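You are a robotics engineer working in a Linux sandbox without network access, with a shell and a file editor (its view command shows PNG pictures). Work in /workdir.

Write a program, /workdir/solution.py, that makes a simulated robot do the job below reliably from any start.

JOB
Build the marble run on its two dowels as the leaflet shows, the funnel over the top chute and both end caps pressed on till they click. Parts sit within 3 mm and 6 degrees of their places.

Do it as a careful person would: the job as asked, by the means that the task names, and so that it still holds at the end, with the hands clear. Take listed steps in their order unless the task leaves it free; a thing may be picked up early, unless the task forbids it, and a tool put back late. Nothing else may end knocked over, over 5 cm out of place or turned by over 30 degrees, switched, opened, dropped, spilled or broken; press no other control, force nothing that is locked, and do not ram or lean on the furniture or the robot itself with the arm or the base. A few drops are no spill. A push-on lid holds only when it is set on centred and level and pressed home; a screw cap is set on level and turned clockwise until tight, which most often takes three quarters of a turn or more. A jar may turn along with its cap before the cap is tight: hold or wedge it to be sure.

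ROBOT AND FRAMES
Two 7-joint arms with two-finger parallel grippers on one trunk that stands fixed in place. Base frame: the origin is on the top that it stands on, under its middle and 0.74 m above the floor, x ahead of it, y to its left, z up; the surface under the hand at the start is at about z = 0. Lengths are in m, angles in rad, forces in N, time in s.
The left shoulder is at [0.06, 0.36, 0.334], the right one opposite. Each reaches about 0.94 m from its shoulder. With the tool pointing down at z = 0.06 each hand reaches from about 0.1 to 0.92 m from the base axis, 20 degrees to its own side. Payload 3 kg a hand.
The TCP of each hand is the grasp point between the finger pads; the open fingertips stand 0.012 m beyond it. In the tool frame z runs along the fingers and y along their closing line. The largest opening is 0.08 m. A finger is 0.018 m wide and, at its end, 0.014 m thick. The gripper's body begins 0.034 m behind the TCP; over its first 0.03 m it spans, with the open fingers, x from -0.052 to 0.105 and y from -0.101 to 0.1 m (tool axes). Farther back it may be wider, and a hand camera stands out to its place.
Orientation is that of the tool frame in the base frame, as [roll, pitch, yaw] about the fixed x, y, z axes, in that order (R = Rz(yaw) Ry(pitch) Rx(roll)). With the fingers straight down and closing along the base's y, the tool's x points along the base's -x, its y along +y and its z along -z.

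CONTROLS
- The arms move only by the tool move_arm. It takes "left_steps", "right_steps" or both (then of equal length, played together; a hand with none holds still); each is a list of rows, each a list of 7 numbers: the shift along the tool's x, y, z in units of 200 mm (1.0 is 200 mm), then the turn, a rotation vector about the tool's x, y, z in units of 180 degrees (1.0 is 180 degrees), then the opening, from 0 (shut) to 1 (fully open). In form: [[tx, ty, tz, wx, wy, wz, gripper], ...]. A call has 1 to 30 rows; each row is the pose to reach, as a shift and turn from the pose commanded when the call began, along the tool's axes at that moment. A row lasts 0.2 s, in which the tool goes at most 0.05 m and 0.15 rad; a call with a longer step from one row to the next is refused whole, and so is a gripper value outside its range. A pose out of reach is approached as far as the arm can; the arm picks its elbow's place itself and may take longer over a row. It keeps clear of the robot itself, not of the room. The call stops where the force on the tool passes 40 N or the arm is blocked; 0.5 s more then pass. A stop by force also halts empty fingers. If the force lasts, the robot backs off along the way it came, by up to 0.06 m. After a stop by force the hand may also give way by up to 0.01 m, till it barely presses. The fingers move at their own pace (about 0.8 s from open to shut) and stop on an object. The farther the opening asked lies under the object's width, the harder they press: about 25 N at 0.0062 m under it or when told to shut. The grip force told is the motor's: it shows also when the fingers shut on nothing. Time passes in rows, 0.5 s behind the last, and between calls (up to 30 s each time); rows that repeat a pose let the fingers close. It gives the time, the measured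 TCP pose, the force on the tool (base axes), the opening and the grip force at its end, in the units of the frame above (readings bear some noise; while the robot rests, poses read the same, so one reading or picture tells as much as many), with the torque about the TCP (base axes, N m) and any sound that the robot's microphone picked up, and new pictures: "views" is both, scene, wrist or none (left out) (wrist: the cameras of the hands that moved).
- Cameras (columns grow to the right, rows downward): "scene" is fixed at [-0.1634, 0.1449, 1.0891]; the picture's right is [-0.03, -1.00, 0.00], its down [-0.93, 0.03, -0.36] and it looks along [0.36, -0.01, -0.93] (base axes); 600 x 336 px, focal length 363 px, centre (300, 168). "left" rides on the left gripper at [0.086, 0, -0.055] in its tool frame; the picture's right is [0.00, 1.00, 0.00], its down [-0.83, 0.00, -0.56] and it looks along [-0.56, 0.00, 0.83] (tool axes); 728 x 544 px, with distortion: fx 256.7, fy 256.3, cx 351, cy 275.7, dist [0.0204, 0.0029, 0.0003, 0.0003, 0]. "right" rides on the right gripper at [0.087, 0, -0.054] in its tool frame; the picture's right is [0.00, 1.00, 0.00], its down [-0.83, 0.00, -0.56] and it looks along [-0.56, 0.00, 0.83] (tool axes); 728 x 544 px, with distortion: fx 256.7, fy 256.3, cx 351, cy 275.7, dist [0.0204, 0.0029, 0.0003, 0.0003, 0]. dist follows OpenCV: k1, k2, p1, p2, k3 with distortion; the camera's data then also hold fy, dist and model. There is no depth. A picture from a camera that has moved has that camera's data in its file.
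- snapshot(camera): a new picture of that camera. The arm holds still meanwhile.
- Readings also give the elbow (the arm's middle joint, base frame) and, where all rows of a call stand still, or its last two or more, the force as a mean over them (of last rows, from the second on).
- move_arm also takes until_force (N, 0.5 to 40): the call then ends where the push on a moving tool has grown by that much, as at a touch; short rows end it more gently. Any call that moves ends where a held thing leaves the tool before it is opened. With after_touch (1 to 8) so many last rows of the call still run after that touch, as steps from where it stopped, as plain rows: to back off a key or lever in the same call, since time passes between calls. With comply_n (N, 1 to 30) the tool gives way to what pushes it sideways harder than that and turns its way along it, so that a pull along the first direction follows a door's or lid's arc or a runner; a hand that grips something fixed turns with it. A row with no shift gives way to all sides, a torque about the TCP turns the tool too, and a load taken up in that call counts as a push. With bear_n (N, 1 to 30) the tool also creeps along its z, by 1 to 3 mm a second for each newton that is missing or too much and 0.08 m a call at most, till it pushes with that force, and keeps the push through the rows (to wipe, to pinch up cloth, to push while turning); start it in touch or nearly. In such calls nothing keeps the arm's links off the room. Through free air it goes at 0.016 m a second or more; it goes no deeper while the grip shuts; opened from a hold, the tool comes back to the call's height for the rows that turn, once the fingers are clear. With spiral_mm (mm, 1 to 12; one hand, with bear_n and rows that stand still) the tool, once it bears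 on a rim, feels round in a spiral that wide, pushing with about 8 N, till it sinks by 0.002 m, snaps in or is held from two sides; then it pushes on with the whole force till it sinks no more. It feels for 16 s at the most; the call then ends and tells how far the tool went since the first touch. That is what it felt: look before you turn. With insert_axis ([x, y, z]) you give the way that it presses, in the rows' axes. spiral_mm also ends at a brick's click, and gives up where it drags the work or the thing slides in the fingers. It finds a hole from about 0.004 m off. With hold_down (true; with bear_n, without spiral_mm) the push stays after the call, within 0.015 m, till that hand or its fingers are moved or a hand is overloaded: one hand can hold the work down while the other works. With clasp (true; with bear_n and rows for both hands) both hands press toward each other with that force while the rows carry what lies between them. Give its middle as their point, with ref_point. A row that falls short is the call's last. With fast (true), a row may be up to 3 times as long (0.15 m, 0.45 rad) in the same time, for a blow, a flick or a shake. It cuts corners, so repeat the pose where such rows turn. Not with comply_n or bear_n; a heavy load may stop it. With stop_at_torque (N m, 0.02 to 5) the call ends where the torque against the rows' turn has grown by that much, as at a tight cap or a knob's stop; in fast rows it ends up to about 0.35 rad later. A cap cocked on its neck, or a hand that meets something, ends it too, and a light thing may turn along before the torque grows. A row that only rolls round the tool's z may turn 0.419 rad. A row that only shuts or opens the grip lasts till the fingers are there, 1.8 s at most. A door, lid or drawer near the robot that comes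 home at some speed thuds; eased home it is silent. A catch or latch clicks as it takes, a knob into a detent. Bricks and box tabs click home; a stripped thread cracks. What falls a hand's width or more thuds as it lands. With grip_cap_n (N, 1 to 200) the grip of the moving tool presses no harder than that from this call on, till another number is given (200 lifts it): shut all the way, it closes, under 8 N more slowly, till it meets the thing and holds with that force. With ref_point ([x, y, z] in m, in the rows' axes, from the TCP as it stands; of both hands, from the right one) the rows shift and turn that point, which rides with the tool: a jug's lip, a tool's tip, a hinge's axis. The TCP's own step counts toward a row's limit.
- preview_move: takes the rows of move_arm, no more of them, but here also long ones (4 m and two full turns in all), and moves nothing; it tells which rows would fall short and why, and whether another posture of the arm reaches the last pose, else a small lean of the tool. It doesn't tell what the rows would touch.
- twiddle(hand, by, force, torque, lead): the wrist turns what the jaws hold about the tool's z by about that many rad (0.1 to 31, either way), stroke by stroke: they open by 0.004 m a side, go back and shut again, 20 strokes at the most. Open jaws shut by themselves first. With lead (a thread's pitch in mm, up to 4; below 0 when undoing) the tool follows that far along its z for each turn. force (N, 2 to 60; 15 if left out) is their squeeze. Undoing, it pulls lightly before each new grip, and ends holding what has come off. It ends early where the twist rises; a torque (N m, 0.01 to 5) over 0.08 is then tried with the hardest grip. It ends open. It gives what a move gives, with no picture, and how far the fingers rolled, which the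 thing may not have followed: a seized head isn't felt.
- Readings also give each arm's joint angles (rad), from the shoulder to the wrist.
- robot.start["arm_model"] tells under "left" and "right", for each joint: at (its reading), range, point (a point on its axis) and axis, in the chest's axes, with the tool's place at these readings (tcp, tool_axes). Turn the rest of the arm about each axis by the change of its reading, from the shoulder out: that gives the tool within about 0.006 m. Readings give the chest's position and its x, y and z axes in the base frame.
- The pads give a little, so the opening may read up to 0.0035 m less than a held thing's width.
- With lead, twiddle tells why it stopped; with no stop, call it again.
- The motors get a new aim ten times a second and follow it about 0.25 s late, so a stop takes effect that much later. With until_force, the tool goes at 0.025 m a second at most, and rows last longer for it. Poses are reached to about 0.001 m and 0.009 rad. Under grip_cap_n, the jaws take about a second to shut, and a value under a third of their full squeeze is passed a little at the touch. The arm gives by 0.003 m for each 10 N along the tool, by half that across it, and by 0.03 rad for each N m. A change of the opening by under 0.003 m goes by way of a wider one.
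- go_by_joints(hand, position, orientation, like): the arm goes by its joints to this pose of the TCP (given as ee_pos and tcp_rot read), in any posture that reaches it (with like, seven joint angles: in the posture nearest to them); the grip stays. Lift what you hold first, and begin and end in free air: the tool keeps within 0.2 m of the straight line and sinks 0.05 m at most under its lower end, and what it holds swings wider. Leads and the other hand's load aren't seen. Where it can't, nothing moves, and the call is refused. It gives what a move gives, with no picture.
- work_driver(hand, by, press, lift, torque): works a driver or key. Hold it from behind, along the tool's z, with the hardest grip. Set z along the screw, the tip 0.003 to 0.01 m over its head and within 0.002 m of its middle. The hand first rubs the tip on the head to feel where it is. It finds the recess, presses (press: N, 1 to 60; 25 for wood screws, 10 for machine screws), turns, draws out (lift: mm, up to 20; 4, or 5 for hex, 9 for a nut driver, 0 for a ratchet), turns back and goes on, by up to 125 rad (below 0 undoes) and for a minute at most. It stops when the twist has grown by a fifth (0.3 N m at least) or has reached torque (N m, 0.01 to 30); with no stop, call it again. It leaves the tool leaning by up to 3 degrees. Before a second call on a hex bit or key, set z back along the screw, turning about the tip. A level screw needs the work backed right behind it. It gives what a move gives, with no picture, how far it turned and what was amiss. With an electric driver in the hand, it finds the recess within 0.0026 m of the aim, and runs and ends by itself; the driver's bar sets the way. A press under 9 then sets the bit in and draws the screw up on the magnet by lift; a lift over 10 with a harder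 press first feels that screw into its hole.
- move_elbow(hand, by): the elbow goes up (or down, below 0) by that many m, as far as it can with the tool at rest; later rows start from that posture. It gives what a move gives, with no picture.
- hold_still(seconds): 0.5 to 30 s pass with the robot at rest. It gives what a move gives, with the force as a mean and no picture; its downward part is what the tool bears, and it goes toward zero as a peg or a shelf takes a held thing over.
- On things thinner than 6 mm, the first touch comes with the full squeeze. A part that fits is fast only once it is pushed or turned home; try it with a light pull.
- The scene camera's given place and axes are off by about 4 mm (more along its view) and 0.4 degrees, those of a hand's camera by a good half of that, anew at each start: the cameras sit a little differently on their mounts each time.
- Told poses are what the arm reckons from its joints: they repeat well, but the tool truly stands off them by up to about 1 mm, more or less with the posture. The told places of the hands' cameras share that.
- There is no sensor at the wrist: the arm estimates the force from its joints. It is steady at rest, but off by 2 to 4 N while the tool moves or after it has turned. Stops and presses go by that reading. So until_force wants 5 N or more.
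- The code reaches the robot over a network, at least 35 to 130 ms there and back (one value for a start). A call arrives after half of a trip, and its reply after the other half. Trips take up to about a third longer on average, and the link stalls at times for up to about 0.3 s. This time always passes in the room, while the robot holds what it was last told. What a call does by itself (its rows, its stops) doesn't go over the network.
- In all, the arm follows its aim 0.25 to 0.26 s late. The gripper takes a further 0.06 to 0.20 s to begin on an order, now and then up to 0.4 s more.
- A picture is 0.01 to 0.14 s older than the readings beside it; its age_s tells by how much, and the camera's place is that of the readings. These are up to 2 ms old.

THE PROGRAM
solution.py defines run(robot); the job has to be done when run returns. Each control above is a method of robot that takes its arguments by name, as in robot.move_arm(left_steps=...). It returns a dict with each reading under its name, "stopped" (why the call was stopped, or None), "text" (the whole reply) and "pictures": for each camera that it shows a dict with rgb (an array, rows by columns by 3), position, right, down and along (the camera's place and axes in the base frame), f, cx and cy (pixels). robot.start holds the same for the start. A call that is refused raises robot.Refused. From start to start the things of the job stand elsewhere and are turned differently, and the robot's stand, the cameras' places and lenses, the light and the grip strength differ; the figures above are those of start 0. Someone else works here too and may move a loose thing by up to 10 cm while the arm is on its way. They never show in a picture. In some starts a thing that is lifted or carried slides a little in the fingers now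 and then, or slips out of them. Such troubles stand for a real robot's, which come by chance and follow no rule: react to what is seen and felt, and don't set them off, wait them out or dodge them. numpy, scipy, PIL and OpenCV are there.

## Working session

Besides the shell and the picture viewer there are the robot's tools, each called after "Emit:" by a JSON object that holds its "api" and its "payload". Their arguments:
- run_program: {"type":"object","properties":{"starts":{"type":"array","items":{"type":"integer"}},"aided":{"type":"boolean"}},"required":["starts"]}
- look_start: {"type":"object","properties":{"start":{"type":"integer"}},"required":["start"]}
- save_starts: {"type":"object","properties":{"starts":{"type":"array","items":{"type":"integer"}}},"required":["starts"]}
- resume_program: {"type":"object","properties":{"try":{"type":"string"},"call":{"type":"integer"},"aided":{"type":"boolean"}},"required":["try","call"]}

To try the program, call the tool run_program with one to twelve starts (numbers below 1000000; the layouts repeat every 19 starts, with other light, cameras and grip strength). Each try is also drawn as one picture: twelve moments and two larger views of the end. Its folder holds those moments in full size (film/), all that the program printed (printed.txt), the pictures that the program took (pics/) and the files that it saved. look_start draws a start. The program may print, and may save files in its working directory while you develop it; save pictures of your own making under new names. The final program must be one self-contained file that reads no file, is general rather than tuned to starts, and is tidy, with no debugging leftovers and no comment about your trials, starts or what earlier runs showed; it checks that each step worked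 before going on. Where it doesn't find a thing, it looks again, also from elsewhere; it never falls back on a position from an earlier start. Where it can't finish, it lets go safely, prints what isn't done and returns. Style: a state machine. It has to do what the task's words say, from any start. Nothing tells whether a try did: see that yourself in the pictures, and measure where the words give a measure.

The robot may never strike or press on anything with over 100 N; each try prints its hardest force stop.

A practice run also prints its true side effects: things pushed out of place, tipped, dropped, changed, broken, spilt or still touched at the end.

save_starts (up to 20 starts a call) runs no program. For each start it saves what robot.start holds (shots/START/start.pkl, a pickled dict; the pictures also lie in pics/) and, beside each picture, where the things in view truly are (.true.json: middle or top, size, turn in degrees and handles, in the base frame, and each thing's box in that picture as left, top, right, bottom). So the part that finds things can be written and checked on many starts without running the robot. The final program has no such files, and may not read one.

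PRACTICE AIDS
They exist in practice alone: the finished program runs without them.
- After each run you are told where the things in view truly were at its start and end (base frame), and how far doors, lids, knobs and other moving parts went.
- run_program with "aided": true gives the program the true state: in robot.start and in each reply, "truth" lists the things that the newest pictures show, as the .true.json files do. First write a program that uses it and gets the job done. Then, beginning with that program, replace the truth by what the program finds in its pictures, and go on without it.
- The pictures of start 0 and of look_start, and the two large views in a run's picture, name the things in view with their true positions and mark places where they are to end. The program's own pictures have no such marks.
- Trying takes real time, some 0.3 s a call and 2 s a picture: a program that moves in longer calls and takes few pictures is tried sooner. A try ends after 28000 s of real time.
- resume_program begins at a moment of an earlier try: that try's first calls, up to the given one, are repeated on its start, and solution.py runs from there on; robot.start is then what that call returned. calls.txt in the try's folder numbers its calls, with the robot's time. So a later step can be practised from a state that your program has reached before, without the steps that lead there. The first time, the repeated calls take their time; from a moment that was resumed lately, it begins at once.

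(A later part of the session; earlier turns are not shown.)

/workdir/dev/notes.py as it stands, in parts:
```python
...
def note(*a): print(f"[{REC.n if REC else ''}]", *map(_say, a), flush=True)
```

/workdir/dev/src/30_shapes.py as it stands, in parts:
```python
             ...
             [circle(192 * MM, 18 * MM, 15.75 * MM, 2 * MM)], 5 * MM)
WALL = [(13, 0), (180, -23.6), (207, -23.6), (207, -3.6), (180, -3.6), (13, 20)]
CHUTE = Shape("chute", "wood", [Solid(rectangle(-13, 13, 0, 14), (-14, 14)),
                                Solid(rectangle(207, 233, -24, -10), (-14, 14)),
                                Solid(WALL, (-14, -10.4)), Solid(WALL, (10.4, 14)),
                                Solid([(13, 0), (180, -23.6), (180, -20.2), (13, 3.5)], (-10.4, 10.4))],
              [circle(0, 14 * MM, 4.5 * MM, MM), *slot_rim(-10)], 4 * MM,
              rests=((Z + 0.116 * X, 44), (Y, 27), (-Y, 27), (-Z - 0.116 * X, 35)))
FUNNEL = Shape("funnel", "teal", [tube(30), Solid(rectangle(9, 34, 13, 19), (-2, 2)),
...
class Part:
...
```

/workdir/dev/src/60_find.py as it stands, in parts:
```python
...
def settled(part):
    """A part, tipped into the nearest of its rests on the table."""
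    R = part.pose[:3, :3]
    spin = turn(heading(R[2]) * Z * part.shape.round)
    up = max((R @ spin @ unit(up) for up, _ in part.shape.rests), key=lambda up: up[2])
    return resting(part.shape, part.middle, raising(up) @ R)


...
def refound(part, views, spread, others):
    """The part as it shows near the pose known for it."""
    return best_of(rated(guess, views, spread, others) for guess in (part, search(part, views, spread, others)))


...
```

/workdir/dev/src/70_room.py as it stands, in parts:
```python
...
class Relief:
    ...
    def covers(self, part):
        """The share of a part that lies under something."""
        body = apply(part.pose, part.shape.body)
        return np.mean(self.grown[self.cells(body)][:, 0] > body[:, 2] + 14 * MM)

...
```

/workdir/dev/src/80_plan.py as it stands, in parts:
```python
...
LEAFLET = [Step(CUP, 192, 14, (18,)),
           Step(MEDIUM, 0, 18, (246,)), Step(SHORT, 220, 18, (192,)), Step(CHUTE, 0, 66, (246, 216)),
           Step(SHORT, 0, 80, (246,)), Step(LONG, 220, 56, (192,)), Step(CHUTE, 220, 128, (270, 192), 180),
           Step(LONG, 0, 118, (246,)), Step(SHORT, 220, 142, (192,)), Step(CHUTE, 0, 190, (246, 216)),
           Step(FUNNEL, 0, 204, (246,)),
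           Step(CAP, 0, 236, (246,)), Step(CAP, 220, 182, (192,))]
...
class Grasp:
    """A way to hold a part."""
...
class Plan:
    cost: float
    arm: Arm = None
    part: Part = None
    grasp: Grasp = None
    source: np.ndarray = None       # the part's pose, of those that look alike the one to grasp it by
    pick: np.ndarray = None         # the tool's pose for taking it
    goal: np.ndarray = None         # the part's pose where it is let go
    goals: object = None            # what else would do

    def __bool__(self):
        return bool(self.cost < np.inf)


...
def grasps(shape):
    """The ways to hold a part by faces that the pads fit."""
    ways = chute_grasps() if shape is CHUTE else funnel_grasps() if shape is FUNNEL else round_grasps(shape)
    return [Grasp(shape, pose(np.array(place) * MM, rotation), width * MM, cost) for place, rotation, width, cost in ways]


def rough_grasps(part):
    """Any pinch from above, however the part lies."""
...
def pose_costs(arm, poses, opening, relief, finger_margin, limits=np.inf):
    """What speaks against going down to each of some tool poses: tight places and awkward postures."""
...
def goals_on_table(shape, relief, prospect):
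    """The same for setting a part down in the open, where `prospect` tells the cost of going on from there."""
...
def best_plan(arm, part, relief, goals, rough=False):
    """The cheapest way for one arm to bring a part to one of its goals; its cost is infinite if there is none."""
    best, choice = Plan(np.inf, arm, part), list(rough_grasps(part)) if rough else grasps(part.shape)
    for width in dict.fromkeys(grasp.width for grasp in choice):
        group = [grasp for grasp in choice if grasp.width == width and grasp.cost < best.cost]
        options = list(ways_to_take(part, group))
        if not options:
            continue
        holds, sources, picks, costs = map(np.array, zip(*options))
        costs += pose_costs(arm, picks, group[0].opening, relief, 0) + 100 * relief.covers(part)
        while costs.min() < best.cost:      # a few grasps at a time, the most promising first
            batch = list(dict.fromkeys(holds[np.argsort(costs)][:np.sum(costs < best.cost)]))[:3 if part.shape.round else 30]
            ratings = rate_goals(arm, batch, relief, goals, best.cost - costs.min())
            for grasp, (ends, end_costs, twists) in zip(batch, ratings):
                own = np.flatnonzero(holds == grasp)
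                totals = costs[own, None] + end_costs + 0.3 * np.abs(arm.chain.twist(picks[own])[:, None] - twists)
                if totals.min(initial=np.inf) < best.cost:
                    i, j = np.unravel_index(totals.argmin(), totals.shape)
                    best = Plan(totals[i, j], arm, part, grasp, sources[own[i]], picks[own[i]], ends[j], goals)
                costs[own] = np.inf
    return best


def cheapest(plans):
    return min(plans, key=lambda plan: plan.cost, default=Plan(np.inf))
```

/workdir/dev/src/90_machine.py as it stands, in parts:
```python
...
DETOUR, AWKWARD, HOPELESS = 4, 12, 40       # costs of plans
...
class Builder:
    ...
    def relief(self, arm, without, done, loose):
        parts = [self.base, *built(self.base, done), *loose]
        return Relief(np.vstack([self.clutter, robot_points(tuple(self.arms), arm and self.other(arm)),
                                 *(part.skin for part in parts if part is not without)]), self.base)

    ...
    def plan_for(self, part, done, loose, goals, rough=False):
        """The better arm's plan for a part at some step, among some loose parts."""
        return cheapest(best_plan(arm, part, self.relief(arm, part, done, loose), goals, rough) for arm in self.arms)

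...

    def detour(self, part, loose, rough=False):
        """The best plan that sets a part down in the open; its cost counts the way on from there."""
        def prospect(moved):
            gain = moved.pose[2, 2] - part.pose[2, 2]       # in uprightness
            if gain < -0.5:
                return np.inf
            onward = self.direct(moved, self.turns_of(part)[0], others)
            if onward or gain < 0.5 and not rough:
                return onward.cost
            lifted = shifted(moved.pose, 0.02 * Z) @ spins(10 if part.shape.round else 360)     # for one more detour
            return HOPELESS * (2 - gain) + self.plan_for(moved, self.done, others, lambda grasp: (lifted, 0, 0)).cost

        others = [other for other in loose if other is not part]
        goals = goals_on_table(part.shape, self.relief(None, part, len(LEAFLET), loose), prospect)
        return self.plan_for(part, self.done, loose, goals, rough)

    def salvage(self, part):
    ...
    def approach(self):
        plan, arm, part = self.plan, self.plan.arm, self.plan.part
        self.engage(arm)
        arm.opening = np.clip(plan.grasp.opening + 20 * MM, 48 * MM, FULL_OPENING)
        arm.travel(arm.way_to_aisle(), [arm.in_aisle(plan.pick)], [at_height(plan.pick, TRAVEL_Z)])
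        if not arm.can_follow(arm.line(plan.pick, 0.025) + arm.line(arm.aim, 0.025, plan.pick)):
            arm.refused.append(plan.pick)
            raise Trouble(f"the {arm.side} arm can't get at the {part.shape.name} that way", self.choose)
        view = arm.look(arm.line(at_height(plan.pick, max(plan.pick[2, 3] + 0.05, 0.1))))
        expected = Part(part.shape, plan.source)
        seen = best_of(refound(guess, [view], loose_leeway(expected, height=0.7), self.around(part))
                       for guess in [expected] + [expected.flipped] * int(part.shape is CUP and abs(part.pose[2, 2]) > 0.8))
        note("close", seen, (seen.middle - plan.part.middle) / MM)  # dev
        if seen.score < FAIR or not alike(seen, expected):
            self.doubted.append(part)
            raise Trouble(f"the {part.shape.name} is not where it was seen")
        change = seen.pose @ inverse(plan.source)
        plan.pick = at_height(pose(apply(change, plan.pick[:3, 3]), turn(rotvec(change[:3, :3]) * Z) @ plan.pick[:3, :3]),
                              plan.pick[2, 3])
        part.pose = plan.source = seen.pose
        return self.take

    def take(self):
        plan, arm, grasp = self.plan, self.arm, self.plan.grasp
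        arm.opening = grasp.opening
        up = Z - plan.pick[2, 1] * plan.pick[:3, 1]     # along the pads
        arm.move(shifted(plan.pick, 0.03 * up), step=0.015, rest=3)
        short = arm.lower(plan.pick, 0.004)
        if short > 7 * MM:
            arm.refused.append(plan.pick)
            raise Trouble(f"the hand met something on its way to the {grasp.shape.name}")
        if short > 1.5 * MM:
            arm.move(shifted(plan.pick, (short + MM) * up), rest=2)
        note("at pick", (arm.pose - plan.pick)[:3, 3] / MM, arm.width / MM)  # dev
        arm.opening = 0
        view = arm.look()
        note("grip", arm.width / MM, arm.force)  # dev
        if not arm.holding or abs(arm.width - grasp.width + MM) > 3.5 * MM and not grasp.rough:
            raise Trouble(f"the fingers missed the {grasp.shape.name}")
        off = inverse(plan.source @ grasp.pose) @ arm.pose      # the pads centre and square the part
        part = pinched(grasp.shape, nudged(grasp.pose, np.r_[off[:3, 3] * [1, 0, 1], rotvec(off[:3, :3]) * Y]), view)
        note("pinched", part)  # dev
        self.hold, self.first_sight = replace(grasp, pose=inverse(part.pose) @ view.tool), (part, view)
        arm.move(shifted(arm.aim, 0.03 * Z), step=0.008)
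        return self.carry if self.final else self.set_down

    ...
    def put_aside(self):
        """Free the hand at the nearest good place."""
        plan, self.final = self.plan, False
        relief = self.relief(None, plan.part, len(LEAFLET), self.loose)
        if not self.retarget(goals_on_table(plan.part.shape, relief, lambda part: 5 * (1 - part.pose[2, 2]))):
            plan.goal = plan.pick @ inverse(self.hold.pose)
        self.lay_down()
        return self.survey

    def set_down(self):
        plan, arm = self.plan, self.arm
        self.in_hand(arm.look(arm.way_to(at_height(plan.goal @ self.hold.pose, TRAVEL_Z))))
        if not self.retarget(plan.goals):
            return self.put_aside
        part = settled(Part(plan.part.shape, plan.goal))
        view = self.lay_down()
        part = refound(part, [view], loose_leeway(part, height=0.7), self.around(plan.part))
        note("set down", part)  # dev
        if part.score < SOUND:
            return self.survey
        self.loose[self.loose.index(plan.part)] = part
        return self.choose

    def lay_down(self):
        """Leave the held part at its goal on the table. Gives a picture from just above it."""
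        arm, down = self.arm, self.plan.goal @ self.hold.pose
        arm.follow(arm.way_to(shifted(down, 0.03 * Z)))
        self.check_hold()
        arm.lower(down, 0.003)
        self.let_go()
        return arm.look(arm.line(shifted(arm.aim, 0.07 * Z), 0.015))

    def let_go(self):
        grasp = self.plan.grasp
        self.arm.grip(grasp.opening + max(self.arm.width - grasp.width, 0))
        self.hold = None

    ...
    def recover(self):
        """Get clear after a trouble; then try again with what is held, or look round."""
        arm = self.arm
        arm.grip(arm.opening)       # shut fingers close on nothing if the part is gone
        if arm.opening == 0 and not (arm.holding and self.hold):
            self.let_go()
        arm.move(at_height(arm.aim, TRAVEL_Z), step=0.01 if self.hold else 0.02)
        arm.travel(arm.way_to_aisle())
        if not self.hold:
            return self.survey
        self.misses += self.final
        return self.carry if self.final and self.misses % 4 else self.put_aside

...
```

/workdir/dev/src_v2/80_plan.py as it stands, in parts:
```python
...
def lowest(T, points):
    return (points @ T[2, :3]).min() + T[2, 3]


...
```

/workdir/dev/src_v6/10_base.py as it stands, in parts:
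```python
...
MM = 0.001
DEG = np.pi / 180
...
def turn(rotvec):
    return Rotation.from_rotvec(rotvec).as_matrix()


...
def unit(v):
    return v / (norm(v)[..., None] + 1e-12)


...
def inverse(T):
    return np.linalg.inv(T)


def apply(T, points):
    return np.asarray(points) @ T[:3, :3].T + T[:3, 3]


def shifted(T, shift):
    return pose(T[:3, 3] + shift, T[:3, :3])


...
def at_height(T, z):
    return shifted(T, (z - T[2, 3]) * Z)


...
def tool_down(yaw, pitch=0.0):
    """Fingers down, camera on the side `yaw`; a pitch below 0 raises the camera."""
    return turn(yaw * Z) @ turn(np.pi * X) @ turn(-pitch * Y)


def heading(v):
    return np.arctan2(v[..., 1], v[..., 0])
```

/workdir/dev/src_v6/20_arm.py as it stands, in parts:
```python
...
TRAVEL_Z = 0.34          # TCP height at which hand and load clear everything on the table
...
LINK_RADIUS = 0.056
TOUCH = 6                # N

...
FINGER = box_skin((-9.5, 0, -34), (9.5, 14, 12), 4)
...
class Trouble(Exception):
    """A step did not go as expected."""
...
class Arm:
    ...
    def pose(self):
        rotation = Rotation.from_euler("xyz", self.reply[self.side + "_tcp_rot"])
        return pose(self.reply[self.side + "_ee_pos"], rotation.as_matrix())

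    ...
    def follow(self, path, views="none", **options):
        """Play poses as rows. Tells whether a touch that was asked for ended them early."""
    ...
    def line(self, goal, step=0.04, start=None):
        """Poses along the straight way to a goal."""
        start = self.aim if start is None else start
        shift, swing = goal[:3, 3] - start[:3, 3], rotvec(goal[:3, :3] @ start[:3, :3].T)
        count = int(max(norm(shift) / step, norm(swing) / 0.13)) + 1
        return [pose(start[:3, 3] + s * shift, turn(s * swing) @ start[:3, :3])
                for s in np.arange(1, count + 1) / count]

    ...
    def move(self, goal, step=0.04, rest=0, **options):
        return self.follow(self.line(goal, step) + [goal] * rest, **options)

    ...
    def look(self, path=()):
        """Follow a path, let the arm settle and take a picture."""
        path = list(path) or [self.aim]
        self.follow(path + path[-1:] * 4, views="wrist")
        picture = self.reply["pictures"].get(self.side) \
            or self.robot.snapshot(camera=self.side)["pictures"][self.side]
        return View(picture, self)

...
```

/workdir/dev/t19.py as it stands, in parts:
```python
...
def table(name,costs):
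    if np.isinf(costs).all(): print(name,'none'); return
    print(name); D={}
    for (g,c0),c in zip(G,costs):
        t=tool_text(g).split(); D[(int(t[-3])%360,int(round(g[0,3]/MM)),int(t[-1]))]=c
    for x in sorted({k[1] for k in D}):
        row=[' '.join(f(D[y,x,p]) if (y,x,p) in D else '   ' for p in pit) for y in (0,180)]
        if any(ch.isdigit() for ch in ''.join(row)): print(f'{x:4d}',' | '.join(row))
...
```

```bash
cd /workdir/dev; cat src/60_find.py
```

```text
# ------------------------------------------------------------------ finding the parts

class Sheet:
    """A grid on a stack of parallel planes, onto which pictures are laid."""
    CELL = 2 * MM

    def __init__(self, frame, size):
        self.frame, blocks = frame, (np.array(size) / self.CELL / 8).astype(int)
        self.size = tuple(8 * blocks)
        self.knots = np.dstack(np.meshgrid(*[(8 * np.arange(n) + 3.5) * self.CELL for n in blocks], [0]))

    def lay(self, views, images, depth):
        """Each view's image on one plane, with weights that tell where it shows it well."""
        knots = apply(self.frame, self.knots + depth * Z).astype(np.float32)
        for view, image in zip(views, images):
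            facing = unit(view.camera[:3, 3] - knots) @ self.frame[:3, 2]
            pixels = cv2.resize(view.project(knots), self.size)
            weight = cv2.resize(np.clip(4 * (facing - 0.45), 0, 1).astype(np.float32), self.size)
            yield sample(image, pixels), weight * cv2.remap(view.clear, pixels, None, cv2.INTER_NEAREST)

    def vote(self, layers):
        """The weighted mean of laid images, marked down where few views show the place."""
        total, count = 0, 0.3
        for image, weight in layers:
            total, count = total + image * weight, count + weight
        return total / np.maximum(count, 3)

    def points(self, rows, columns, depths):
        return apply(self.frame, np.c_[columns * self.CELL, rows * self.CELL, depths + 0 * rows])

    def peaks(self, score, depths, least, count, apart=11):
        rows, columns = np.nonzero((score >= cv2.dilate(score, np.ones((apart, apart)))) & (score > least))
        best = np.argsort(-score[rows, columns])[:count]
        return self.points(rows, columns, np.broadcast_to(depths, score.shape)[rows, columns])[best]


TABLE = Sheet(pose([0, -0.5, 0]), (0.75, 1.35))
SEEN, FAIR, SOUND = 0.2, 0.3, 0.45      # scores of fitted parts


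def ring_kernel(inner, outer):
    ticks = np.arange(-int(outer / Sheet.CELL), int(outer / Sheet.CELL) + 1) * Sheet.CELL
    radius = np.hypot(*np.meshgrid(ticks, ticks))
    return ((radius >= inner) & (radius <= outer)).astype(np.uint8)


def ring_mean(image, inner, outer):
    kernel = ring_kernel(inner, outer)
    return cv2.filter2D(image, -1, kernel / kernel.sum())


def best_depths(depths, rate):
    """For each cell of a sheet, the best rating over its planes and the depth that has it."""
    best = where = np.float32(-1)
    for depth in depths:
        rating = rate(depth)
        best, where = np.maximum(best, rating), np.where(rating > best, np.float32(depth), where)
    return best, where


def pairs_apart(points, distance):
    return [(a, b) for a, b in itertools.permutations(points, 2) if abs(norm(b - a) - distance) < 6 * MM]


def guess_base(views):
    """Dowels are upright lines that have the colours of wood or of the parts on them from all sides."""
    wood = [view.coloured("wood", "yellow", "green", "orange") for view in views]
    score = np.mean([TABLE.vote(TABLE.lay(views, wood, z * MM)) for z in range(50, 190, 22)], 0)
    feet = TABLE.peaks(ring_mean(score, 0, 3 * MM) - 0.7 * ring_mean(score, 10 * MM, 20 * MM), 0.0, 0.15, 22)
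    return [Part(BASE, pose(a, turn(heading(b - a) * Z))) for a, b in pairs_apart(feet, SPAN)]


def find_holes(views, heights, count, colour=None):
    """Dark holes with a light rim, of one colour or of any."""
    images = [cv2.merge([grey, grey * cv2.dilate(view.coloured(colour), None) if colour else grey])
              for view in views for grey in [view.rgb.mean(2, dtype=np.float32)]]

    def holes(image):
        rim = cv2.erode(image[..., 1], ring_kernel(7 * MM, 9 * MM))
        return np.clip(1 - (image[..., 0] + 1) / (rim + 1), 0, 0.5)

    def votes(z):
        return cv2.blur(TABLE.vote((holes(image), weight) for image, weight in TABLE.lay(views, images, z)), (3, 3))

    return TABLE.peaks(*best_depths(np.array(heights) * MM, votes), 0.06, count)


def patches(colour, view):
    """Where a view shows a colour. A red rim counts as filled, and white has to stand out."""
    mask, grey = view.coloured(colour), view.rgb.mean(2, dtype=np.float32)
    if colour == "white":
        return mask * (grey > 1.2 * cv2.morphologyEx(grey, cv2.MORPH_OPEN, None, iterations=14))
    return cv2.morphologyEx(mask, cv2.MORPH_CLOSE, None, iterations=8) if colour == "red" else mask


def spots_of_colour(colour, views, heights, count, radius=9):
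    """Places where all views show a colour, and less of it round about."""
    images = [patches(colour, view) for view in views]

    def contrast(z):
        votes = TABLE.vote(TABLE.lay(views, images, z))
        return ring_mean(votes, 0, radius * MM) - ring_mean(votes, (radius + 12) * MM, (radius + 24) * MM)

    return TABLE.peaks(*best_depths(np.array(heights) * MM, contrast), 0.2, count, 15)


def aligned(shape, own, found, rolls):
    """Parts with two of their own points (mm) laid along two points found, rolled by some angles about that line."""
    def frame(a, b):
        return pose((a + b) / 2, turn(heading(b - a) * Z) @ turn(-np.arcsin(unit(b - a)[2]) * Y))

    return [Part(shape, frame(*found) @ pose(rotation=turn(roll * DEG * X)) @ inverse(frame(*np.array(own) * MM)))
            for roll in rolls]


def chutes_by_holes(views, heights, rolls):
    """A chute shows as two holes a known distance apart; in bright light their wood may have no colour."""
    holes = list(find_holes(views, heights, 12, "wood"))
    holes += [hole for hole in find_holes(views, heights, 30) if all(norm(hole - other) > 8 * MM for other in holes)]
    return [part for pair in pairs_apart(holes, np.hypot(SPAN, 24 * MM))
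            for part in aligned(CHUTE, [(0, 0, 7), (220, 0, -17)], np.array(pair) - 7 * MM * Z, rolls)]


def chutes_by_walls(views):
    """One on its side shows an orange wall."""
    spots = spots_of_colour("orange", views, range(26, 100, 6), 20, 7)
    pairs = [(a, b) for a, b in itertools.permutations(spots, 2) if 0.1 < norm(b - a) < 0.2]
    pairs.sort(key=lambda pair: -np.sum(cdist(spots, np.linspace(*pair)).min(1) < 8 * MM) - norm(pair[1] - pair[0]))
    return [part for pair in pairs[:6]
            for part in aligned(CHUTE, [(13, 0, 10), (207, 0, -16)], np.array(pair) - 14 * MM * Z, (90, -90))]


def resting(shape, spot, rotation):
    """A part with its middle over a spot and its lowest point on the table."""
    T = pose(spot - rotation @ shape.middle, rotation)
    return Part(shape, shifted(T, -lowest(T, shape.creases[:, :3]) * Z))


def settled(part):
    """A part, tipped into the nearest of its rests on the table."""
    R = part.pose[:3, :3]
    spin = turn(heading(R[2]) * Z * part.shape.round)
    up = max((R @ spin @ unit(up) for up, _ in part.shape.rests), key=lambda up: up[2])
    return resting(part.shape, part.middle, raising(up) @ R)


def loose_leeway(part, height=2):
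    """How far a part that rests on something may be off the pose known for it."""
    upness = np.abs(part.pose[2, :3])
    shift = 3 + (height - 3) * upness ** 2
    if not part.shape.round:
        return leeway(shift, (0, 0, 1) if part.shape is BASE else (2, 1.5, 2) if part.shape is CHUTE else 5)
    return leeway(shift, (0.5, 0.5, 0) if upness[2] > 0.99 else (3 + 3 * upness) * [1, 1, 0])


def searched(part, views, spread):
    return search(part, best_views(part, views), spread)


def foremost(parts, count):
    return sorted(parts, key=lambda part: -part.score)[:count]


def guess_upright(shape, views):
    """Where a part may stand as it is laid out."""
    if shape is CHUTE:
        return chutes_by_holes(views, range(10, 80, 4), (0, 180))
    if shape is FUNNEL:
        return [searched(resting(shape, spot - 15 * MM * R[:, 0], R), views, leeway(5, (5, 7, 18)))
                for spot in spots_of_colour(shape.colour, views, [24], 2, 20)
                for R in turn(np.arange(8)[:, None] * 45 * DEG * Z) @ turn(10 * DEG * Y)]
    spots = find_holes(views, (48, 52), 12) if shape is MEDIUM else spots_of_colour(shape.colour, views, [12], 12)
    return [resting(shape, spot, np.eye(3)) for spot in spots]


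def guess_fallen(shape, views):
    """Where a part may lie, any way up and on top of anything."""
    heights, guesses = range(8, 240 if shape in (CAP, FUNNEL) else 160, 7), []
    if shape is CHUTE:
        parts = chutes_by_holes(views, range(6, 150, 4), (0, 35, -35, 180, 145, -145))
        return foremost((searched(part, views, leeway(2, (15, 1, 1))) for part in parts), 30) \
            + [searched(part, views, leeway((15, 4, 3), (10, 2, 3))) for part in chutes_by_walls(views)]
    if shape is FUNNEL:
        for spot in spots_of_colour(shape.colour, views, heights, 2, 20):
            hinge = pose(np.array([38, 0, 25]) * MM)
            parts = [Part(shape, pose(spot, R) @ inverse(hinge), hinge=hinge) for R in Rotation.create_group("I").as_matrix()]
            for count, swing in ((25, 24), (8, 18), (3, 9)):
                parts = foremost((searched(part, views, leeway(swing / 3, swing)) for part in parts), count)
            guesses += parts
        return guesses
    if shape is CAP:        # upside down it shows little red, but its hole
        guesses = [Part(shape, pose(hole, turn(np.pi * X))) for hole in find_holes(views, range(13, 40, 4), 30)]
    attitudes = [(turn(yaw * DEG * Z) @ turn(tilt * DEG * Y), (18 * np.sin(tilt * DEG), 12 * (tilt % 90 > 0), 0))
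                 for tilt in (0, 30, 62, 90) + (118, 150, 180) * (shape not in SPACERS)
                 for yaw in range(0, 360, 45 if 45 < tilt < 135 else 90 if tilt % 180 else 360)]
    for spot in spots_of_colour(shape.colour, views, heights, 8):
        shift = (4, 4, max(4, 0.25 * shape.high[2] / MM))
        guesses += foremost((searched(Part(shape, pose(spot - R @ shape.middle, R)), views, leeway(shift, swing))
                             for R, swing in attitudes), 10)
    return guesses


def colour_match(part, views, others):
    """How well a part shows its colour in a typical view. The underside of a cap must not: it is cork."""
    body, shares, wrong = part.shape.body[:80], [], [np.zeros(5)]
    points = apply(part.pose, body)
    for view in views:
        eye = apply(inverse(part.pose), view.camera[:3, 3])
        cork = norm(body + (eye - body) * body[:, 2:] / (body[:, 2:] - eye[2])) < 12 * MM * (part.shape is CAP and eye[2] < 0)
        seen, coloured = view.sees(points, others), sample(view.coloured(part.shape.colour), view.project(points)[None])[0]
        shares += [np.average(np.abs(coloured - cork), weights=seen * (1 - 0.85 * cork))] if seen.sum() > 10 else []
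        wrong.append(coloured[seen & cork])
    return min(1, np.median(shares or [0]) / (0.4 if part.shape is MEDIUM else 0.75)) \
        * min(1, 1.7 * (1 - np.concatenate(wrong).mean()))


def colour_spill(part, view):
    """How much of a band round a part has its colour too."""
    outside = cv2.erode(view.outside(part.hulls), None, iterations=2)
    return cv2.mean(view.coloured(part.shape.colour), outside - cv2.erode(outside, None, iterations=5))[0]


def rated(part, views, spread, others=()):
    """The fitted part, with a score that counts its colour too. A cup's plain bottom is easier to match than its inside."""
    part = fit(part, views, spread, others)
    if part.shape.colour != "wood":
        part.score *= colour_match(part, views, others) * (0.88 + 0.12 * part.pose[2, 2] if part.shape is CUP else 1)
    return part


def refound(part, views, spread, others):
    """The part as it shows near the pose known for it."""
    return best_of(rated(guess, views, spread, others) for guess in (part, search(part, views, spread, others)))


def pinched(shape, tool, view):
    """A held part as a picture shows it, where the tool's pose on it is known quite well."""
    part = Part(shape, view.tool @ inverse(tool), hinge=pose(tool[:3, 3], turn((heading(tool[:3, 1]) - 90 * DEG) * Z)))
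    spread = leeway(0.3, (0.2, 0.1, 0) if shape.round else (0.3, 0.7, 0.7 if shape is CHUTE else 5))
    return best_of(fit(start, [view], spread) for start in (part, search(part, [view], spread)))


def followed(before, old_view, view):
    """A part that was seen in the fingers, as a later picture shows it: it has slid if it doesn't look the same."""
    shape, firm = before.shape, pinched(before.shape, inverse(before.pose) @ old_view.tool, view)
    skin = shape.skin[old_view.sees(before.skin, [before]) & view.sees(firm.skin)]

    def pattern(part, view):
        return unit(sample(view.grain, view.project(apply(part.pose, skin))[None])[0, :, :2].ravel() - 128)

    def merit(part, old=pattern(before, old_view)):
        return part.score + pattern(part, view) @ old

    note("   slid?", before.score, firm.score, merit(firm) - firm.score)  # dev
    if merit(firm) > before.score + 0.68:
        return firm
    slide = leeway((4, 0.5, 4), (0.7, 6, 0 if shape.round else 0.7 if shape is CHUTE else 5))
    spread = slide * [1, 1, 1, 1, 0.5, 1]
    starts = [search(firm, [view], slide * [scale, 1, scale, 1, scale, 1], tries=300) for scale in (0.7, 1.5, 3)]
    best = max([firm] + [fit(start, [view], spread) for start in [firm, *starts]], key=merit)
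    for twist in np.random.default_rng(2).normal(0, 0.6 * slide * [1, 0, 1, 0, 1, shape is FUNNEL], (20, 6)):
        best = max(best, fit(best.nudged(twist), [view], spread, reaches=(7, 4, 2.5, 1.5)), key=merit)
    return best if merit(best) > merit(firm) + 0.1 else firm


def best_of(parts):
    return max(parts, key=lambda part: part.score)


def overlap(a, b):
    gaps = cKDTree(apply(a.pose, a.shape.body)).query(apply(b.pose, b.shape.body))[0]
    return np.mean(gaps < 5 * MM) > 0.15


def alike(a, b):
    return a.shape is b.shape and norm(a.middle - b.middle) < 8 * MM and a.pose[:3, 2] @ b.pose[:3, 2] > 0.8


def find(shape, count, views, known, trust):
    """Up to `count` parts of one shape that aren't among those known, with scores weighted by `trust`."""
    views, candidates = [view.without([part for part in known if part.shape is shape]) for view in views], []
    for propose in (guess_upright, guess_fallen):
        for guess in propose(shape, views):
            some = best_views(guess, views, 6)
            part = rated(guess, some, loose_leeway(guess))
            if part.score > SEEN:
                spill = np.median([colour_spill(part, view) for view in some]) * (shape not in (CHUTE, MEDIUM))
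                teeters = shape.round and 0.98 < abs(part.pose[2, 2]) < 0.9997
                weight = trust(part) * min(1, len(some) / 3) * (1 - spill ** 1.5) * (1 - 0.12 * teeters)
                candidates.append(replace(part, score=part.score * weight))
        found = []
        for part in foremost(candidates, None):
            if part.score > SEEN and not any(overlap(part, other) for other in [*known, *found]):
                found.append(part)
        if len(found) >= count and found[count - 1].score > SOUND:
            break
        candidates = [replace(part, score=part.score * (1.1 if part.score > SOUND else 1)) for part in found]
    return found[:count]
```

```bash
cd /workdir/runs; for d in 029_start85 030_start84; do grep -E "found (base|funnel)" $d/printed.txt | cut -c1-110 | awk '{k=$3; v=$0; sub(/^\[[0-9]+\] /,"",v); print}' | head -14; done; grep -E "found base" 024_start85/printed.txt | cut -c1-110| head; ls 029_start85/pics | sed -n 14,22p; cat ../dev/exp_drop2.py; cat ../dev/notes.py
```

```text
[27] found base [314.   94.7 123.7] [ -0.    0.  -90.3] sc 0.38
[27] found funnel [ 227.8 -131.2   22.5] [  -0.6    0.6 -167.3] sc 0.61 <err [-0.2 -0.2 -0.5] y-168 t0>
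[67] found base [289.8  74.6 123. ] [ -0.    0.  -79.1] sc 0.53 <err [-0.2  0.6  0. ] y-79 t0>
[67] found funnel [ 227.9 -133.3   22.3] [  -0.8    0.5 -166.7] sc 0.61 <err [-0.1 -0.3 -0.7] y-167 t0>
[112] found base [289.9  74.5 123.2] [ -0.    0.  -79.1] sc 0.54 <err [-0.1  0.5  0.2] y-79 t0>
[112] found funnel [ 228.  -133.1   23. ] [  -0.7    0.2 -166.8] sc 0.59 <err [-0.  -0.1 -0. ] y-167 t0>
[155] found base [289.9  74.5 123.2] [ -0.    0.  -79.1] sc 0.54 <err [-0.1  0.5  0.2] y-79 t0>
[155] found funnel [ 228.1 -133.1   22.5] [  -0.7    0.5 -166.9] sc 0.60 <err [ 0.1 -0.1 -0.5] y-167 t0>
[26] found base [365.4  44.8 123.3] [  0.    0.  -89.9] sc 0.48 <err [ 0.4 -0.2  0.3] y-90 t0>
[26] found funnel [136.1 -72.6  13.1] [  5.9  13.2 -74.9] sc 0.59 <err [ 0.1 -0.6 -0.9] y-74 t14>
[69] found base [355.8  41.1 123.2] [  0.   -0.  -85.9] sc 0.57 <err [-0.2 -0.9  0.2] y-86 t0>
[69] found funnel [143.8 -66.6  14.9] [ -63.     4.3 -102.6] sc 0.48 <err [ 0.8 -0.6 -0.1] y-103 t63>
[114] found base [355.7  41.4 122.9] [  0.   -0.  -85.9] sc 0.58 <err [-0.3 -0.6 -0.1] y-86 t0>
[114] found funnel [143.8 -66.4  15.1] [ -63.     4.7 -102.6] sc 0.61 <err [ 0.8 -0.4  0.1] y-103 t63>
[155] found base [355.9  41.3 123.1] [  0.   -0.  -85.9] sc 0.57
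[155] found funnel [143.6 -66.4  15. ] [ -63.2    4.2 -103. ] sc 0.56 <err [ 0.6 -0.4  0. ] y-103 t63>
[197] found base [355.8  41.3 123.1] [  0.   -0.  -85.9] sc 0.57 <err [-0.2 -0.7  0.1] y-86 t0>
[197] found funnel [239.6  89.9  19.7] [-89.6 -19.1 -71.7] sc 0.55 <err [ 0.6 -0.1 -0.3] y-71 t90>
[244] found base [355.7  41.4 122.8] [  0.   -0.  -85.9] sc 0.58 <err [-0.3 -0.6 -0.2] y-86 t0>
[244] found funnel [239.2  89.9  19.3] [-90.5 -20.1 -71.5] sc 0.51 <err [ 0.2 -0.1 -0.7] y-71 t90>
[289] found base [355.9  41.2 123.3] [  0.   -0.  -85.9] sc 0.58 <err [-0.1 -0.8  0.3] y-86 t0>
[289] found funnel [239.6  89.8  19.6] [-89.9 -19.9 -71.6] sc 0.51 <err [ 0.6 -0.2 -0.4] y-71 t90>
[28] found base [314.8  95.  123.7] [ -0.   0. -90.] sc 0.65
[202] found base [314.2  94.9 123.4] [ -0.    0.  -90.3] sc 0.55
[269] found base [314.2  94.9 123.5] [ -0.    0.  -90.3] sc 0.49 <err [ 0.2 -0.1  0.5] y-90 t0>
[382] found base [314.1  94.4 123.2] [ -0.    0.  -90.1] sc 0.54
[409] found base [314.   94.4 123.3] [ -0.    0.  -90.1] sc 0.55 <err [ 0.  -0.6  0.3] y-90 t0>
[436] found base [314.   94.4 123.4] [ -0.    0.  -90.1] sc 0.53
[463] found base [314.   94.5 123.2] [ -0.    0.  -90.2] sc 0.53 <err [-0.  -0.5  0.2] y-90 t0>
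[490] found base [314.   94.5 123.3] [ -0.    0.  -90.1] sc 0.54
[517] found base [314.   94.5 123.1] [ -0.    0.  -90.2] sc 0.53 <err [ 0.  -0.5  0.1] y-90 t0>
[544] found base [314.   94.5 123.4] [ -0.    0.  -90.2] sc 0.54
417_left.png
424_right.json
424_right.png
426_right.json
426_right.png
427_right.json
427_right.png
428_right.json
428_right.png


_old_carry = Builder.carry
def _carry(b):
    if not hasattr(b, 'rnd'):
        b.rnd = np.random.default_rng(int(abs(b.robot.start['pictures']['scene']['position'][0]) * 1e6))
        b.drops = set(b.rnd.permutation(13)[:3].tolist())
    if b.done not in b.drops: return _old_carry(b)
    b.drops.remove(b.done); arm = b.arm; b.offered = True
    path = arm.way_to(b.vantages(b.tool_at(b.step.entries[0] + HOVER))[0])
    cut = b.rnd.integers(2, len(path))
    if cut > 6: arm.follow(path[:cut - 6])
    rows = arm.rows(path[max(cut - 6, 0):cut])[arm.side + '_steps']; arm.opening = b.plan.grasp.opening
    rows += arm.rows(path[cut:cut + 3] + [path[min(cut + 2, len(path) - 1)]] * 3)[arm.side + '_steps']
    arm.reply = b.robot.move_arm(**{arm.side + '_steps': rows}, views='none')
    arm.aim = arm.pose if arm.reply['stopped'] or 'out of reach' in arm.reply['text'] else path[min(cut + 2, len(path) - 1)]
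    arm.opening = 0
    raise Trouble(f"DROP {b.done} {b.plan.part.shape.name} {arm.aim[:3, 3] / MM}")
Builder.carry = _carry


# ---- development notes
_KIND = {'catch cup': CUP, 'short spacer': SHORT, 'medium spacer': MEDIUM, 'long spacer': LONG, 'marble chute': CHUTE, 'marble funnel': FUNNEL, 'red end cap': CAP, 'marble run base': BASE}
REC = None
def tool_text(T):
    yaw = heading(T[:3, 1]) + np.pi / 2
    return f"{np.round(T[:3, 3] / MM).astype(int)} yaw {yaw / DEG % 360:.0f} pitch {-rotvec(tool_down(yaw).T @ T[:3, :3])[1] / DEG:.0f}"
def _say(a):
    if isinstance(a, Part):
        e = Rotation.from_matrix(a.pose[:3, :3]).as_euler('xyz') / DEG
        s = f"{a.shape.name} {np.round(a.middle / MM, 1)} {np.round(e, 1)} sc {a.score:.2f}"
        T = [t for t in (REC and REC.truth or []) if _KIND.get(t['name']) is a.shape]
        if T:
            t = min(T, key=lambda t: norm(t['centre'] - a.middle)); s += f" <err {np.round((a.middle - t['centre']) / MM, 1)} y{t['yaw']:.0f} t{t['tilt']}>"
        return s
    if isinstance(a, Plan):
        return f"{a.arm.side} {a.part.shape.name} cost {a.cost:.1f} w{a.grasp.width / MM:.0f} pick {tool_text(a.pick)} grasp {tool_text(inverse(a.source) @ a.pick)} to {tool_text(a.goal @ inverse(a.source) @ a.pick)}"
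    return f"{a:.2f}" if isinstance(a, float) else str(a)
def note(*a): print(f"[{REC.n if REC else ''}]", *map(_say, a), flush=True)
```

```bash
cd /workdir/dev; cp -r src src_v7; python3 - <<'E'
from dv import sub
import inspect; print(inspect.getsource(sub))
E
cat src/10_base.py | sed -n 1,87p; cat t38.py
```

```text
def sub(f,a,b):
    s=open(f).read(); assert s.count(a)==1,(f,a,s.count(a)); open(f,'w').write(s.replace(a,b,1))

import copy
import itertools
from collections import Counter
from contextlib import suppress
from dataclasses import dataclass, replace
from functools import cache, cached_property

import cv2
import numpy as np
from scipy import ndimage
from scipy.optimize import least_squares
from scipy.spatial import cKDTree
from scipy.spatial.distance import cdist
from scipy.spatial.transform import Rotation

MM = 0.001
DEG = np.pi / 180
X, Y, Z = np.eye(3)


# ------------------------------------------------------------------ geometry

def turn(rotvec):
    return Rotation.from_rotvec(rotvec).as_matrix()


def rotvec(rotation):
    return Rotation.from_matrix(rotation).as_rotvec()


def norm(v):
    return np.sqrt(np.sum(np.square(v), axis=-1))


def unit(v):
    return v / (norm(v)[..., None] + 1e-12)


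def wrap(angle):
    return (angle + np.pi) % (2 * np.pi) - np.pi


def pose(position=(0, 0, 0), rotation=np.eye(3)):
    """A 4 x 4 rigid transform."""
    T = np.eye(4)
    T[:3, :3], T[:3, 3] = rotation, position
    return T


def inverse(T):
    return np.linalg.inv(T)


def apply(T, points):
    return np.asarray(points) @ T[:3, :3].T + T[:3, 3]


def shifted(T, shift):
    return pose(T[:3, 3] + shift, T[:3, :3])


def nudged(T, twist):
    """A pose shifted and turned along its own axes."""
    return T @ pose(twist[:3], turn(twist[3:]))


def at_height(T, z):
    return shifted(T, (z - T[2, 3]) * Z)


def lowest(T, points):
    """The height of the lowest of some points at a pose, or at each of a stack of poses."""
    return (T[..., 2, :3] @ points.T).min(-1) + T[..., 2, 3]


def raising(up):
    """The least turn that makes a direction point up."""
    return turn(np.arccos(unit(up)[2]) * unit(np.cross(up, Z) + 1e-6 * Y))


def tool_down(yaw, pitch=0.0):
    """Fingers down, camera on the side `yaw`; a pitch below 0 raises the camera."""
    return turn(yaw * Z) @ turn(np.pi * X) @ turn(-pitch * Y)


def heading(v):
    return np.arctan2(v[..., 1], v[..., 0])
# play the planner on a recorded survey: run[:call]
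from dv import *
import sys,dv
_note=dv.note
for a in sys.argv[1:]:
    dv.note=lambda *a:None; b=case(*a.split(':')); print('==',a,'done',b.done,flush=True); n0=b.done
    for k in range(int(os.environ.get('N',5))):
        t=time.time()
        try:
            while b.choose()==b.choose: pass
        except Trouble as e: print('  Trouble',e.args[0],f'{time.time()-t:.0f}s'); break
        p=b.plan; e=Rotation.from_matrix(p.goal[:3,:3]).as_euler('xyz')/DEG
        print(' ',b.done,'' if b.final else 'DETOUR',dv._say(p),f'roll {np.arcsin(p.pick[2,1])/DEG:.0f}','' if b.final else f'-> {np.round(e)} drop {lowest(p.goal,p.part.shape.creases[:,:3])/MM:.0f}',f'{time.time()-t:.0f}s',flush=True)
        if b.final:
            b.advance()
            if b.done>=min(13,n0+int(os.environ.get('STEPS',1))): break
        else: b.loose[b.loose.index(p.part)]=replace(settled(Part(p.part.shape,p.goal)),score=.7)
```

```bash
cd /workdir/dev; python3 - <<'E'
def sub(f,a,b):
    s=open(f).read(); assert s.count(a)==1,(f,a,s.count(a)); open(f,'w').write(s.replace(a,b,1))
S,P,M='src/30_shapes.py','src/80_plan.py','src/90_machine.py'
sub(S,'rests=((Z + 0.116 * X, 44), (Y, 27), (-Y, 27), (-Z - 0.116 * X, 35)))','rests=((np.cross(KEEL, Y), 24), (Y, 18), (-Y, 18), (np.cross(Y, KEEL), 24)))')
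sub(S,'WALL = [(13, 0)','KEEL = unit(X - 0.12 * Z)       # level in a chute that lies on the table\nWALL = [(13, 0)')
sub(P,'''    goals: object = None            # what else would do
''','''    goals: object = None            # what else would do
    stroke: np.ndarray = None       # the tool's shifts, if it is to roll the part instead of taking it
''')
sub(P,'''    best, choice = Plan(np.inf, arm, part), list(rough_grasps(part)) if rough else grasps(part.shape)
''','''    best, choice = Plan(np.inf, arm, part), [*grasps(part.shape), *(rough_grasps(part) if rough else ())]
''')
sub(P,'''    for width in dict.fromkeys(grasp.width for grasp in choice):
        group = [grasp for grasp in choice if grasp.width == width and grasp.cost < best.cost]
''','''    for opening in dict.fromkeys(grasp.opening for grasp in choice):
        group = [grasp for grasp in choice if grasp.opening == opening and grasp.cost < best.cost]
''')
sub(P,'pose_costs(arm, picks, group[0].opening, relief, 0)','pose_costs(arm, picks, opening, relief, 0)')
sub(P,'''def cheapest(plans):''','''def ways_to_roll(arm, part, relief, prospect):
    """Plans that roll a fallen chute a quarter turn nearer to upright: one pad leads an upper edge round a lower one."""
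    grasp = Grasp(CHUTE, None, 48 * MM, 0)
    for sense in (1, -1):
        frame = pose(part.middle, turn(heading(sense * part.pose[:3, :3] @ KEEL) * Z))
        skin = apply(inverse(frame), part.skin)
        edge, pad = frame @ pose(skin.min(0) * (Y + Z)), np.ptp(skin, axis=0) * (Y + Z) - 9 * MM * Z
        rolled = Part(CHUTE, edge @ pose(rotation=turn(90 * DEG * X)) @ inverse(edge) @ part.pose)
        if pad[2] > 25 * MM or rolled.pose[2, 2] < part.pose[2, 2] + 0.5 or relief.covers(rolled) > 0.05:
            continue
        stroke = (turn(np.arange(0, 65, 4)[:, None] * DEG * X) @ pad - pad - 3 * MM * Y) @ frame[:3, :3].T
        tools = [pose(x * MM * X + (3 * MM - grasp.opening / 2) * Y, tool_down(yaw * DEG, pitch * DEG))
                 for pitch, x, yaw in itertools.product((0, -15, 15, -30), (0, -25, 25), (0, 180))]
        picks = np.array([edge @ shifted(T, pad - lowest(T, FINGER) * Z) for T in tools])
        costs = 0.2 * np.arange(len(picks)) + pose_costs(arm, picks, grasp.opening, relief, 0) \\
            + pose_costs(arm, pose(stroke[-1]) @ picks, grasp.opening, relief, 0)
        if costs.min() < np.inf:
            yield Plan(costs.min() + prospect(rolled), arm, part, grasp, part.pose, picks[costs.argmin()], rolled.pose,
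                       stroke=stroke)


def cheapest(plans):''')
sub(M,'''    def detour(self, part, loose, rough=False):
        """The best plan that sets a part down in the open; its cost counts the way on from there."""
''','''    def rolling(self, part, loose, prospect):
        return cheapest(plan for arm in self.arms if part.shape is CHUTE and part.pose[2, 2] < 0.5
                        for plan in ways_to_roll(arm, part, self.relief(arm, part, self.done, loose), prospect))

    def detour(self, part, loose, rough=False):
        """The best plan that rolls a part over or sets it down in the open; its cost counts the way on from there."""
''')
sub(M,'''            return HOPELESS * (2 - gain) + self.plan_for(moved, self.done, others, lambda grasp: (lifted, 0, 0)).cost
''','''            onward = self.rolling(moved, others, lambda rolled: -AWKWARD) \\
                or self.plan_for(moved, self.done, others, lambda grasp: (lifted, 0, 0))
            return HOPELESS * (2 - gain) + onward.cost
''')
sub(M,'''        goals = goals_on_table(part.shape, self.relief(None, part, len(LEAFLET), loose), prospect)
        return self.plan_for(part, self.done, loose, goals, rough)
''','''        relief = self.relief(None, part, len(LEAFLET), loose)
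        return self.rolling(part, loose, prospect) \\
            or self.plan_for(part, self.done, loose, goals_on_table(part.shape, relief, prospect), rough)
''')
sub(M,'''        part.pose = plan.source = seen.pose
        return self.take

    def take(self):
''','''        part.pose = plan.source = seen.pose
        return self.descend

    def descend(self):
''')
sub(M,'''        note("at pick", (arm.pose - plan.pick)[:3, 3] / MM, arm.width / MM)  # dev
        arm.opening = 0
''','''        note("at pick", (arm.pose - plan.pick)[:3, 3] / MM, arm.width / MM)  # dev
        return self.take if plan.stroke is None else self.roll

    def roll(self):
        self.arm.follow([shifted(self.arm.aim, shift) for shift in self.plan.stroke], until_force=SNAG)
        return self.review

    def take(self):
        plan, arm, grasp = self.plan, self.arm, self.plan.grasp
        arm.opening = 0
''')
sub(M,'''        arm.move(shifted(arm.aim, 0.03 * Z), step=0.008)
''','''        if arm.move(shifted(arm.aim, 0.03 * Z), step=0.008, until_force=SNAG):
            raise Trouble(f"the {grasp.shape.name} is caught on something")
''')
sub(M,'''        part = settled(Part(plan.part.shape, plan.goal))
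        view = self.lay_down()
        part = refound(''','''        self.lay_down()
        return self.review

    def review(self):
        """Rise from a part on the table and see how it has come to rest."""
        plan, arm = self.plan, self.arm
        view = arm.look(arm.line(shifted(arm.aim, 0.07 * Z), 0.015))
        part = settled(Part(plan.part.shape, plan.goal))
        part = refound(''')
sub(M,'''        """Leave the held part at its goal on the table. Gives a picture from just above it."""
''','''        """Leave the held part at its goal on the table."""
''')
sub(M,'''        self.let_go()
        return arm.look(arm.line(shifted(arm.aim, 0.07 * Z), 0.015))
''','''        self.let_go()
''')
sub(M,'''        self.lay_down()
        return self.survey
''','''        self.lay_down()
        return self.recover
''')
sub(M,'''        if arm.opening == 0 and not (arm.holding and self.hold):
            self.let_go()
        arm.move(at_height(arm.aim, TRAVEL_Z), step=0.01 if self.hold else 0.02)
''','''        up = at_height(arm.aim, TRAVEL_Z)
        if arm.opening == 0 and (not (arm.holding and self.hold) or arm.move(up, step=0.01, until_force=SNAG)):
            self.let_go()
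        arm.move(up, step=0.02)
''')
sub('src/20_arm.py','TOUCH = 6                # N','TOUCH, SNAG = 6, 15      # N')
E
./build.sh; cat two.sh; sed -n '/^def case/,/^def /p' dv.py; grep -n "survey\|^\[.*STEP" ../runs/030_start84/printed.txt | head -5; sed -n 298,302p ../runs/030_start84/calls.txt | cut -c1-120
```

```text
built
#!/bin/bash
export OMP_NUM_THREADS=1 OPENBLAS_NUM_THREADS=1; s=$1; shift; n=$(( ($#+1)/2 ))
(python $s "${@:1:$n}" > /tmp/o1 2>&1 & python $s "${@:$((n+1))}" > /tmp/o2 2>&1; wait); cat /tmp/o1 /tmp/o2
def case(run,call=None,fresh=False):
    """a Builder as it was after the survey that ended at a call (default: the last) of a run"""
    d=os.path.basename(glob.glob(f'{_here}/../runs/'+(run if '_' in run else f'*_start{run}'))[-1]); txt=open(f'{_here}/../runs/{d}/printed.txt').read()
    calls=[int(c) for c in _re.findall(r'\[(\d+)\] found base',txt)]; call=int(call or calls[-1])
    f=f'{_here}/cache/case_{d}_{call}.pkl'; r=R_()
    if fresh or not os.path.exists(f):
        done=max([0]+[int(k) for c,k in _re.findall(r'\[(\d+)\] STEP (\d+)',txt) if int(c)<=call])
        last=[l for l in txt.split('\n') if (m:=_re.match(r'\[(\d+)\] (STEP|verify)',l)) and int(m[1])<call]
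        if last and 'verify' in last[-1] and float(_re.search(r'sc ([\d.]+)',last[-1])[1])>.3 and not _re.search(rf'\[{call}\] STEP',txt): done+=1
        b,vs=survey_at(d,call,done)
        if call!=calls[0] and d[:3]<'025': b0,b.first_views=survey_at(d); b.first_stock=[true_part(t) for t in b0.truth]; b.base=[p for p in b.first_stock if p.shape is BASE][0]
        b.take_stock(vs); st=dict(b.robot.start); st['pictures']={}
        pickle.dump((st,done,b.clutter,[(SHAPES.index(p.shape),p.pose,p.score) for p in [b.base,*b.loose]]),open(f,'wb'))
    r.start,done,clutter,parts=pickle.load(open(f,'rb')); b=Builder(r); b.clutter=clutter; b.done=done; b.setbacks=1
    b.base,*b.loose=[Part(SHAPES[i],T,s) for i,T,s in parts]; globals()['REC']=None; return b
10:[26] STEP 6 DETOUR right chute cost 34.9 w24 pick [389 272  22] yaw 290 pitch -12 grasp [218   0 -17] yaw 106 pitch -71 to [190 220  58] yaw 265 pitch -10
29:[69] STEP 6 DETOUR right chute cost 35.0 w20 pick [ 152 -148   23] yaw 245 pitch -28 grasp [ 79 -10   1] yaw 90 pitch -95 to [125  91  63] yaw 297 pitch -1
48:[114] STEP 6 DETOUR left chute cost 29.1 w20 pick [103 158  23] yaw 91 pitch -28 grasp [139 -10  -8] yaw 270 pitch 51 to [206 -91  61] yaw 60 pitch 1
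66:[155] STEP 6 DETOUR right funnel cost 25.6 w36 pick [148 -36  15] yaw 300 pitch -0 grasp [ 1  0 16] yaw 61 pitch -52 to [203  88  44] yaw 353 pitch -20
85:[197] STEP 6 DETOUR right chute cost 23.0 w20 pick [197 -82  25] yaw 240 pitch -16 grasp [149 -10  -9] yaw 90 pitch -86 to [189 -50  62] yaw 285 pitch -1
298 967.2 s move_arm
299 972.0 s move_arm
300 973.7 s go_by_joints
301 1010.5 s move_arm
302 1012.7 s move_arm
```

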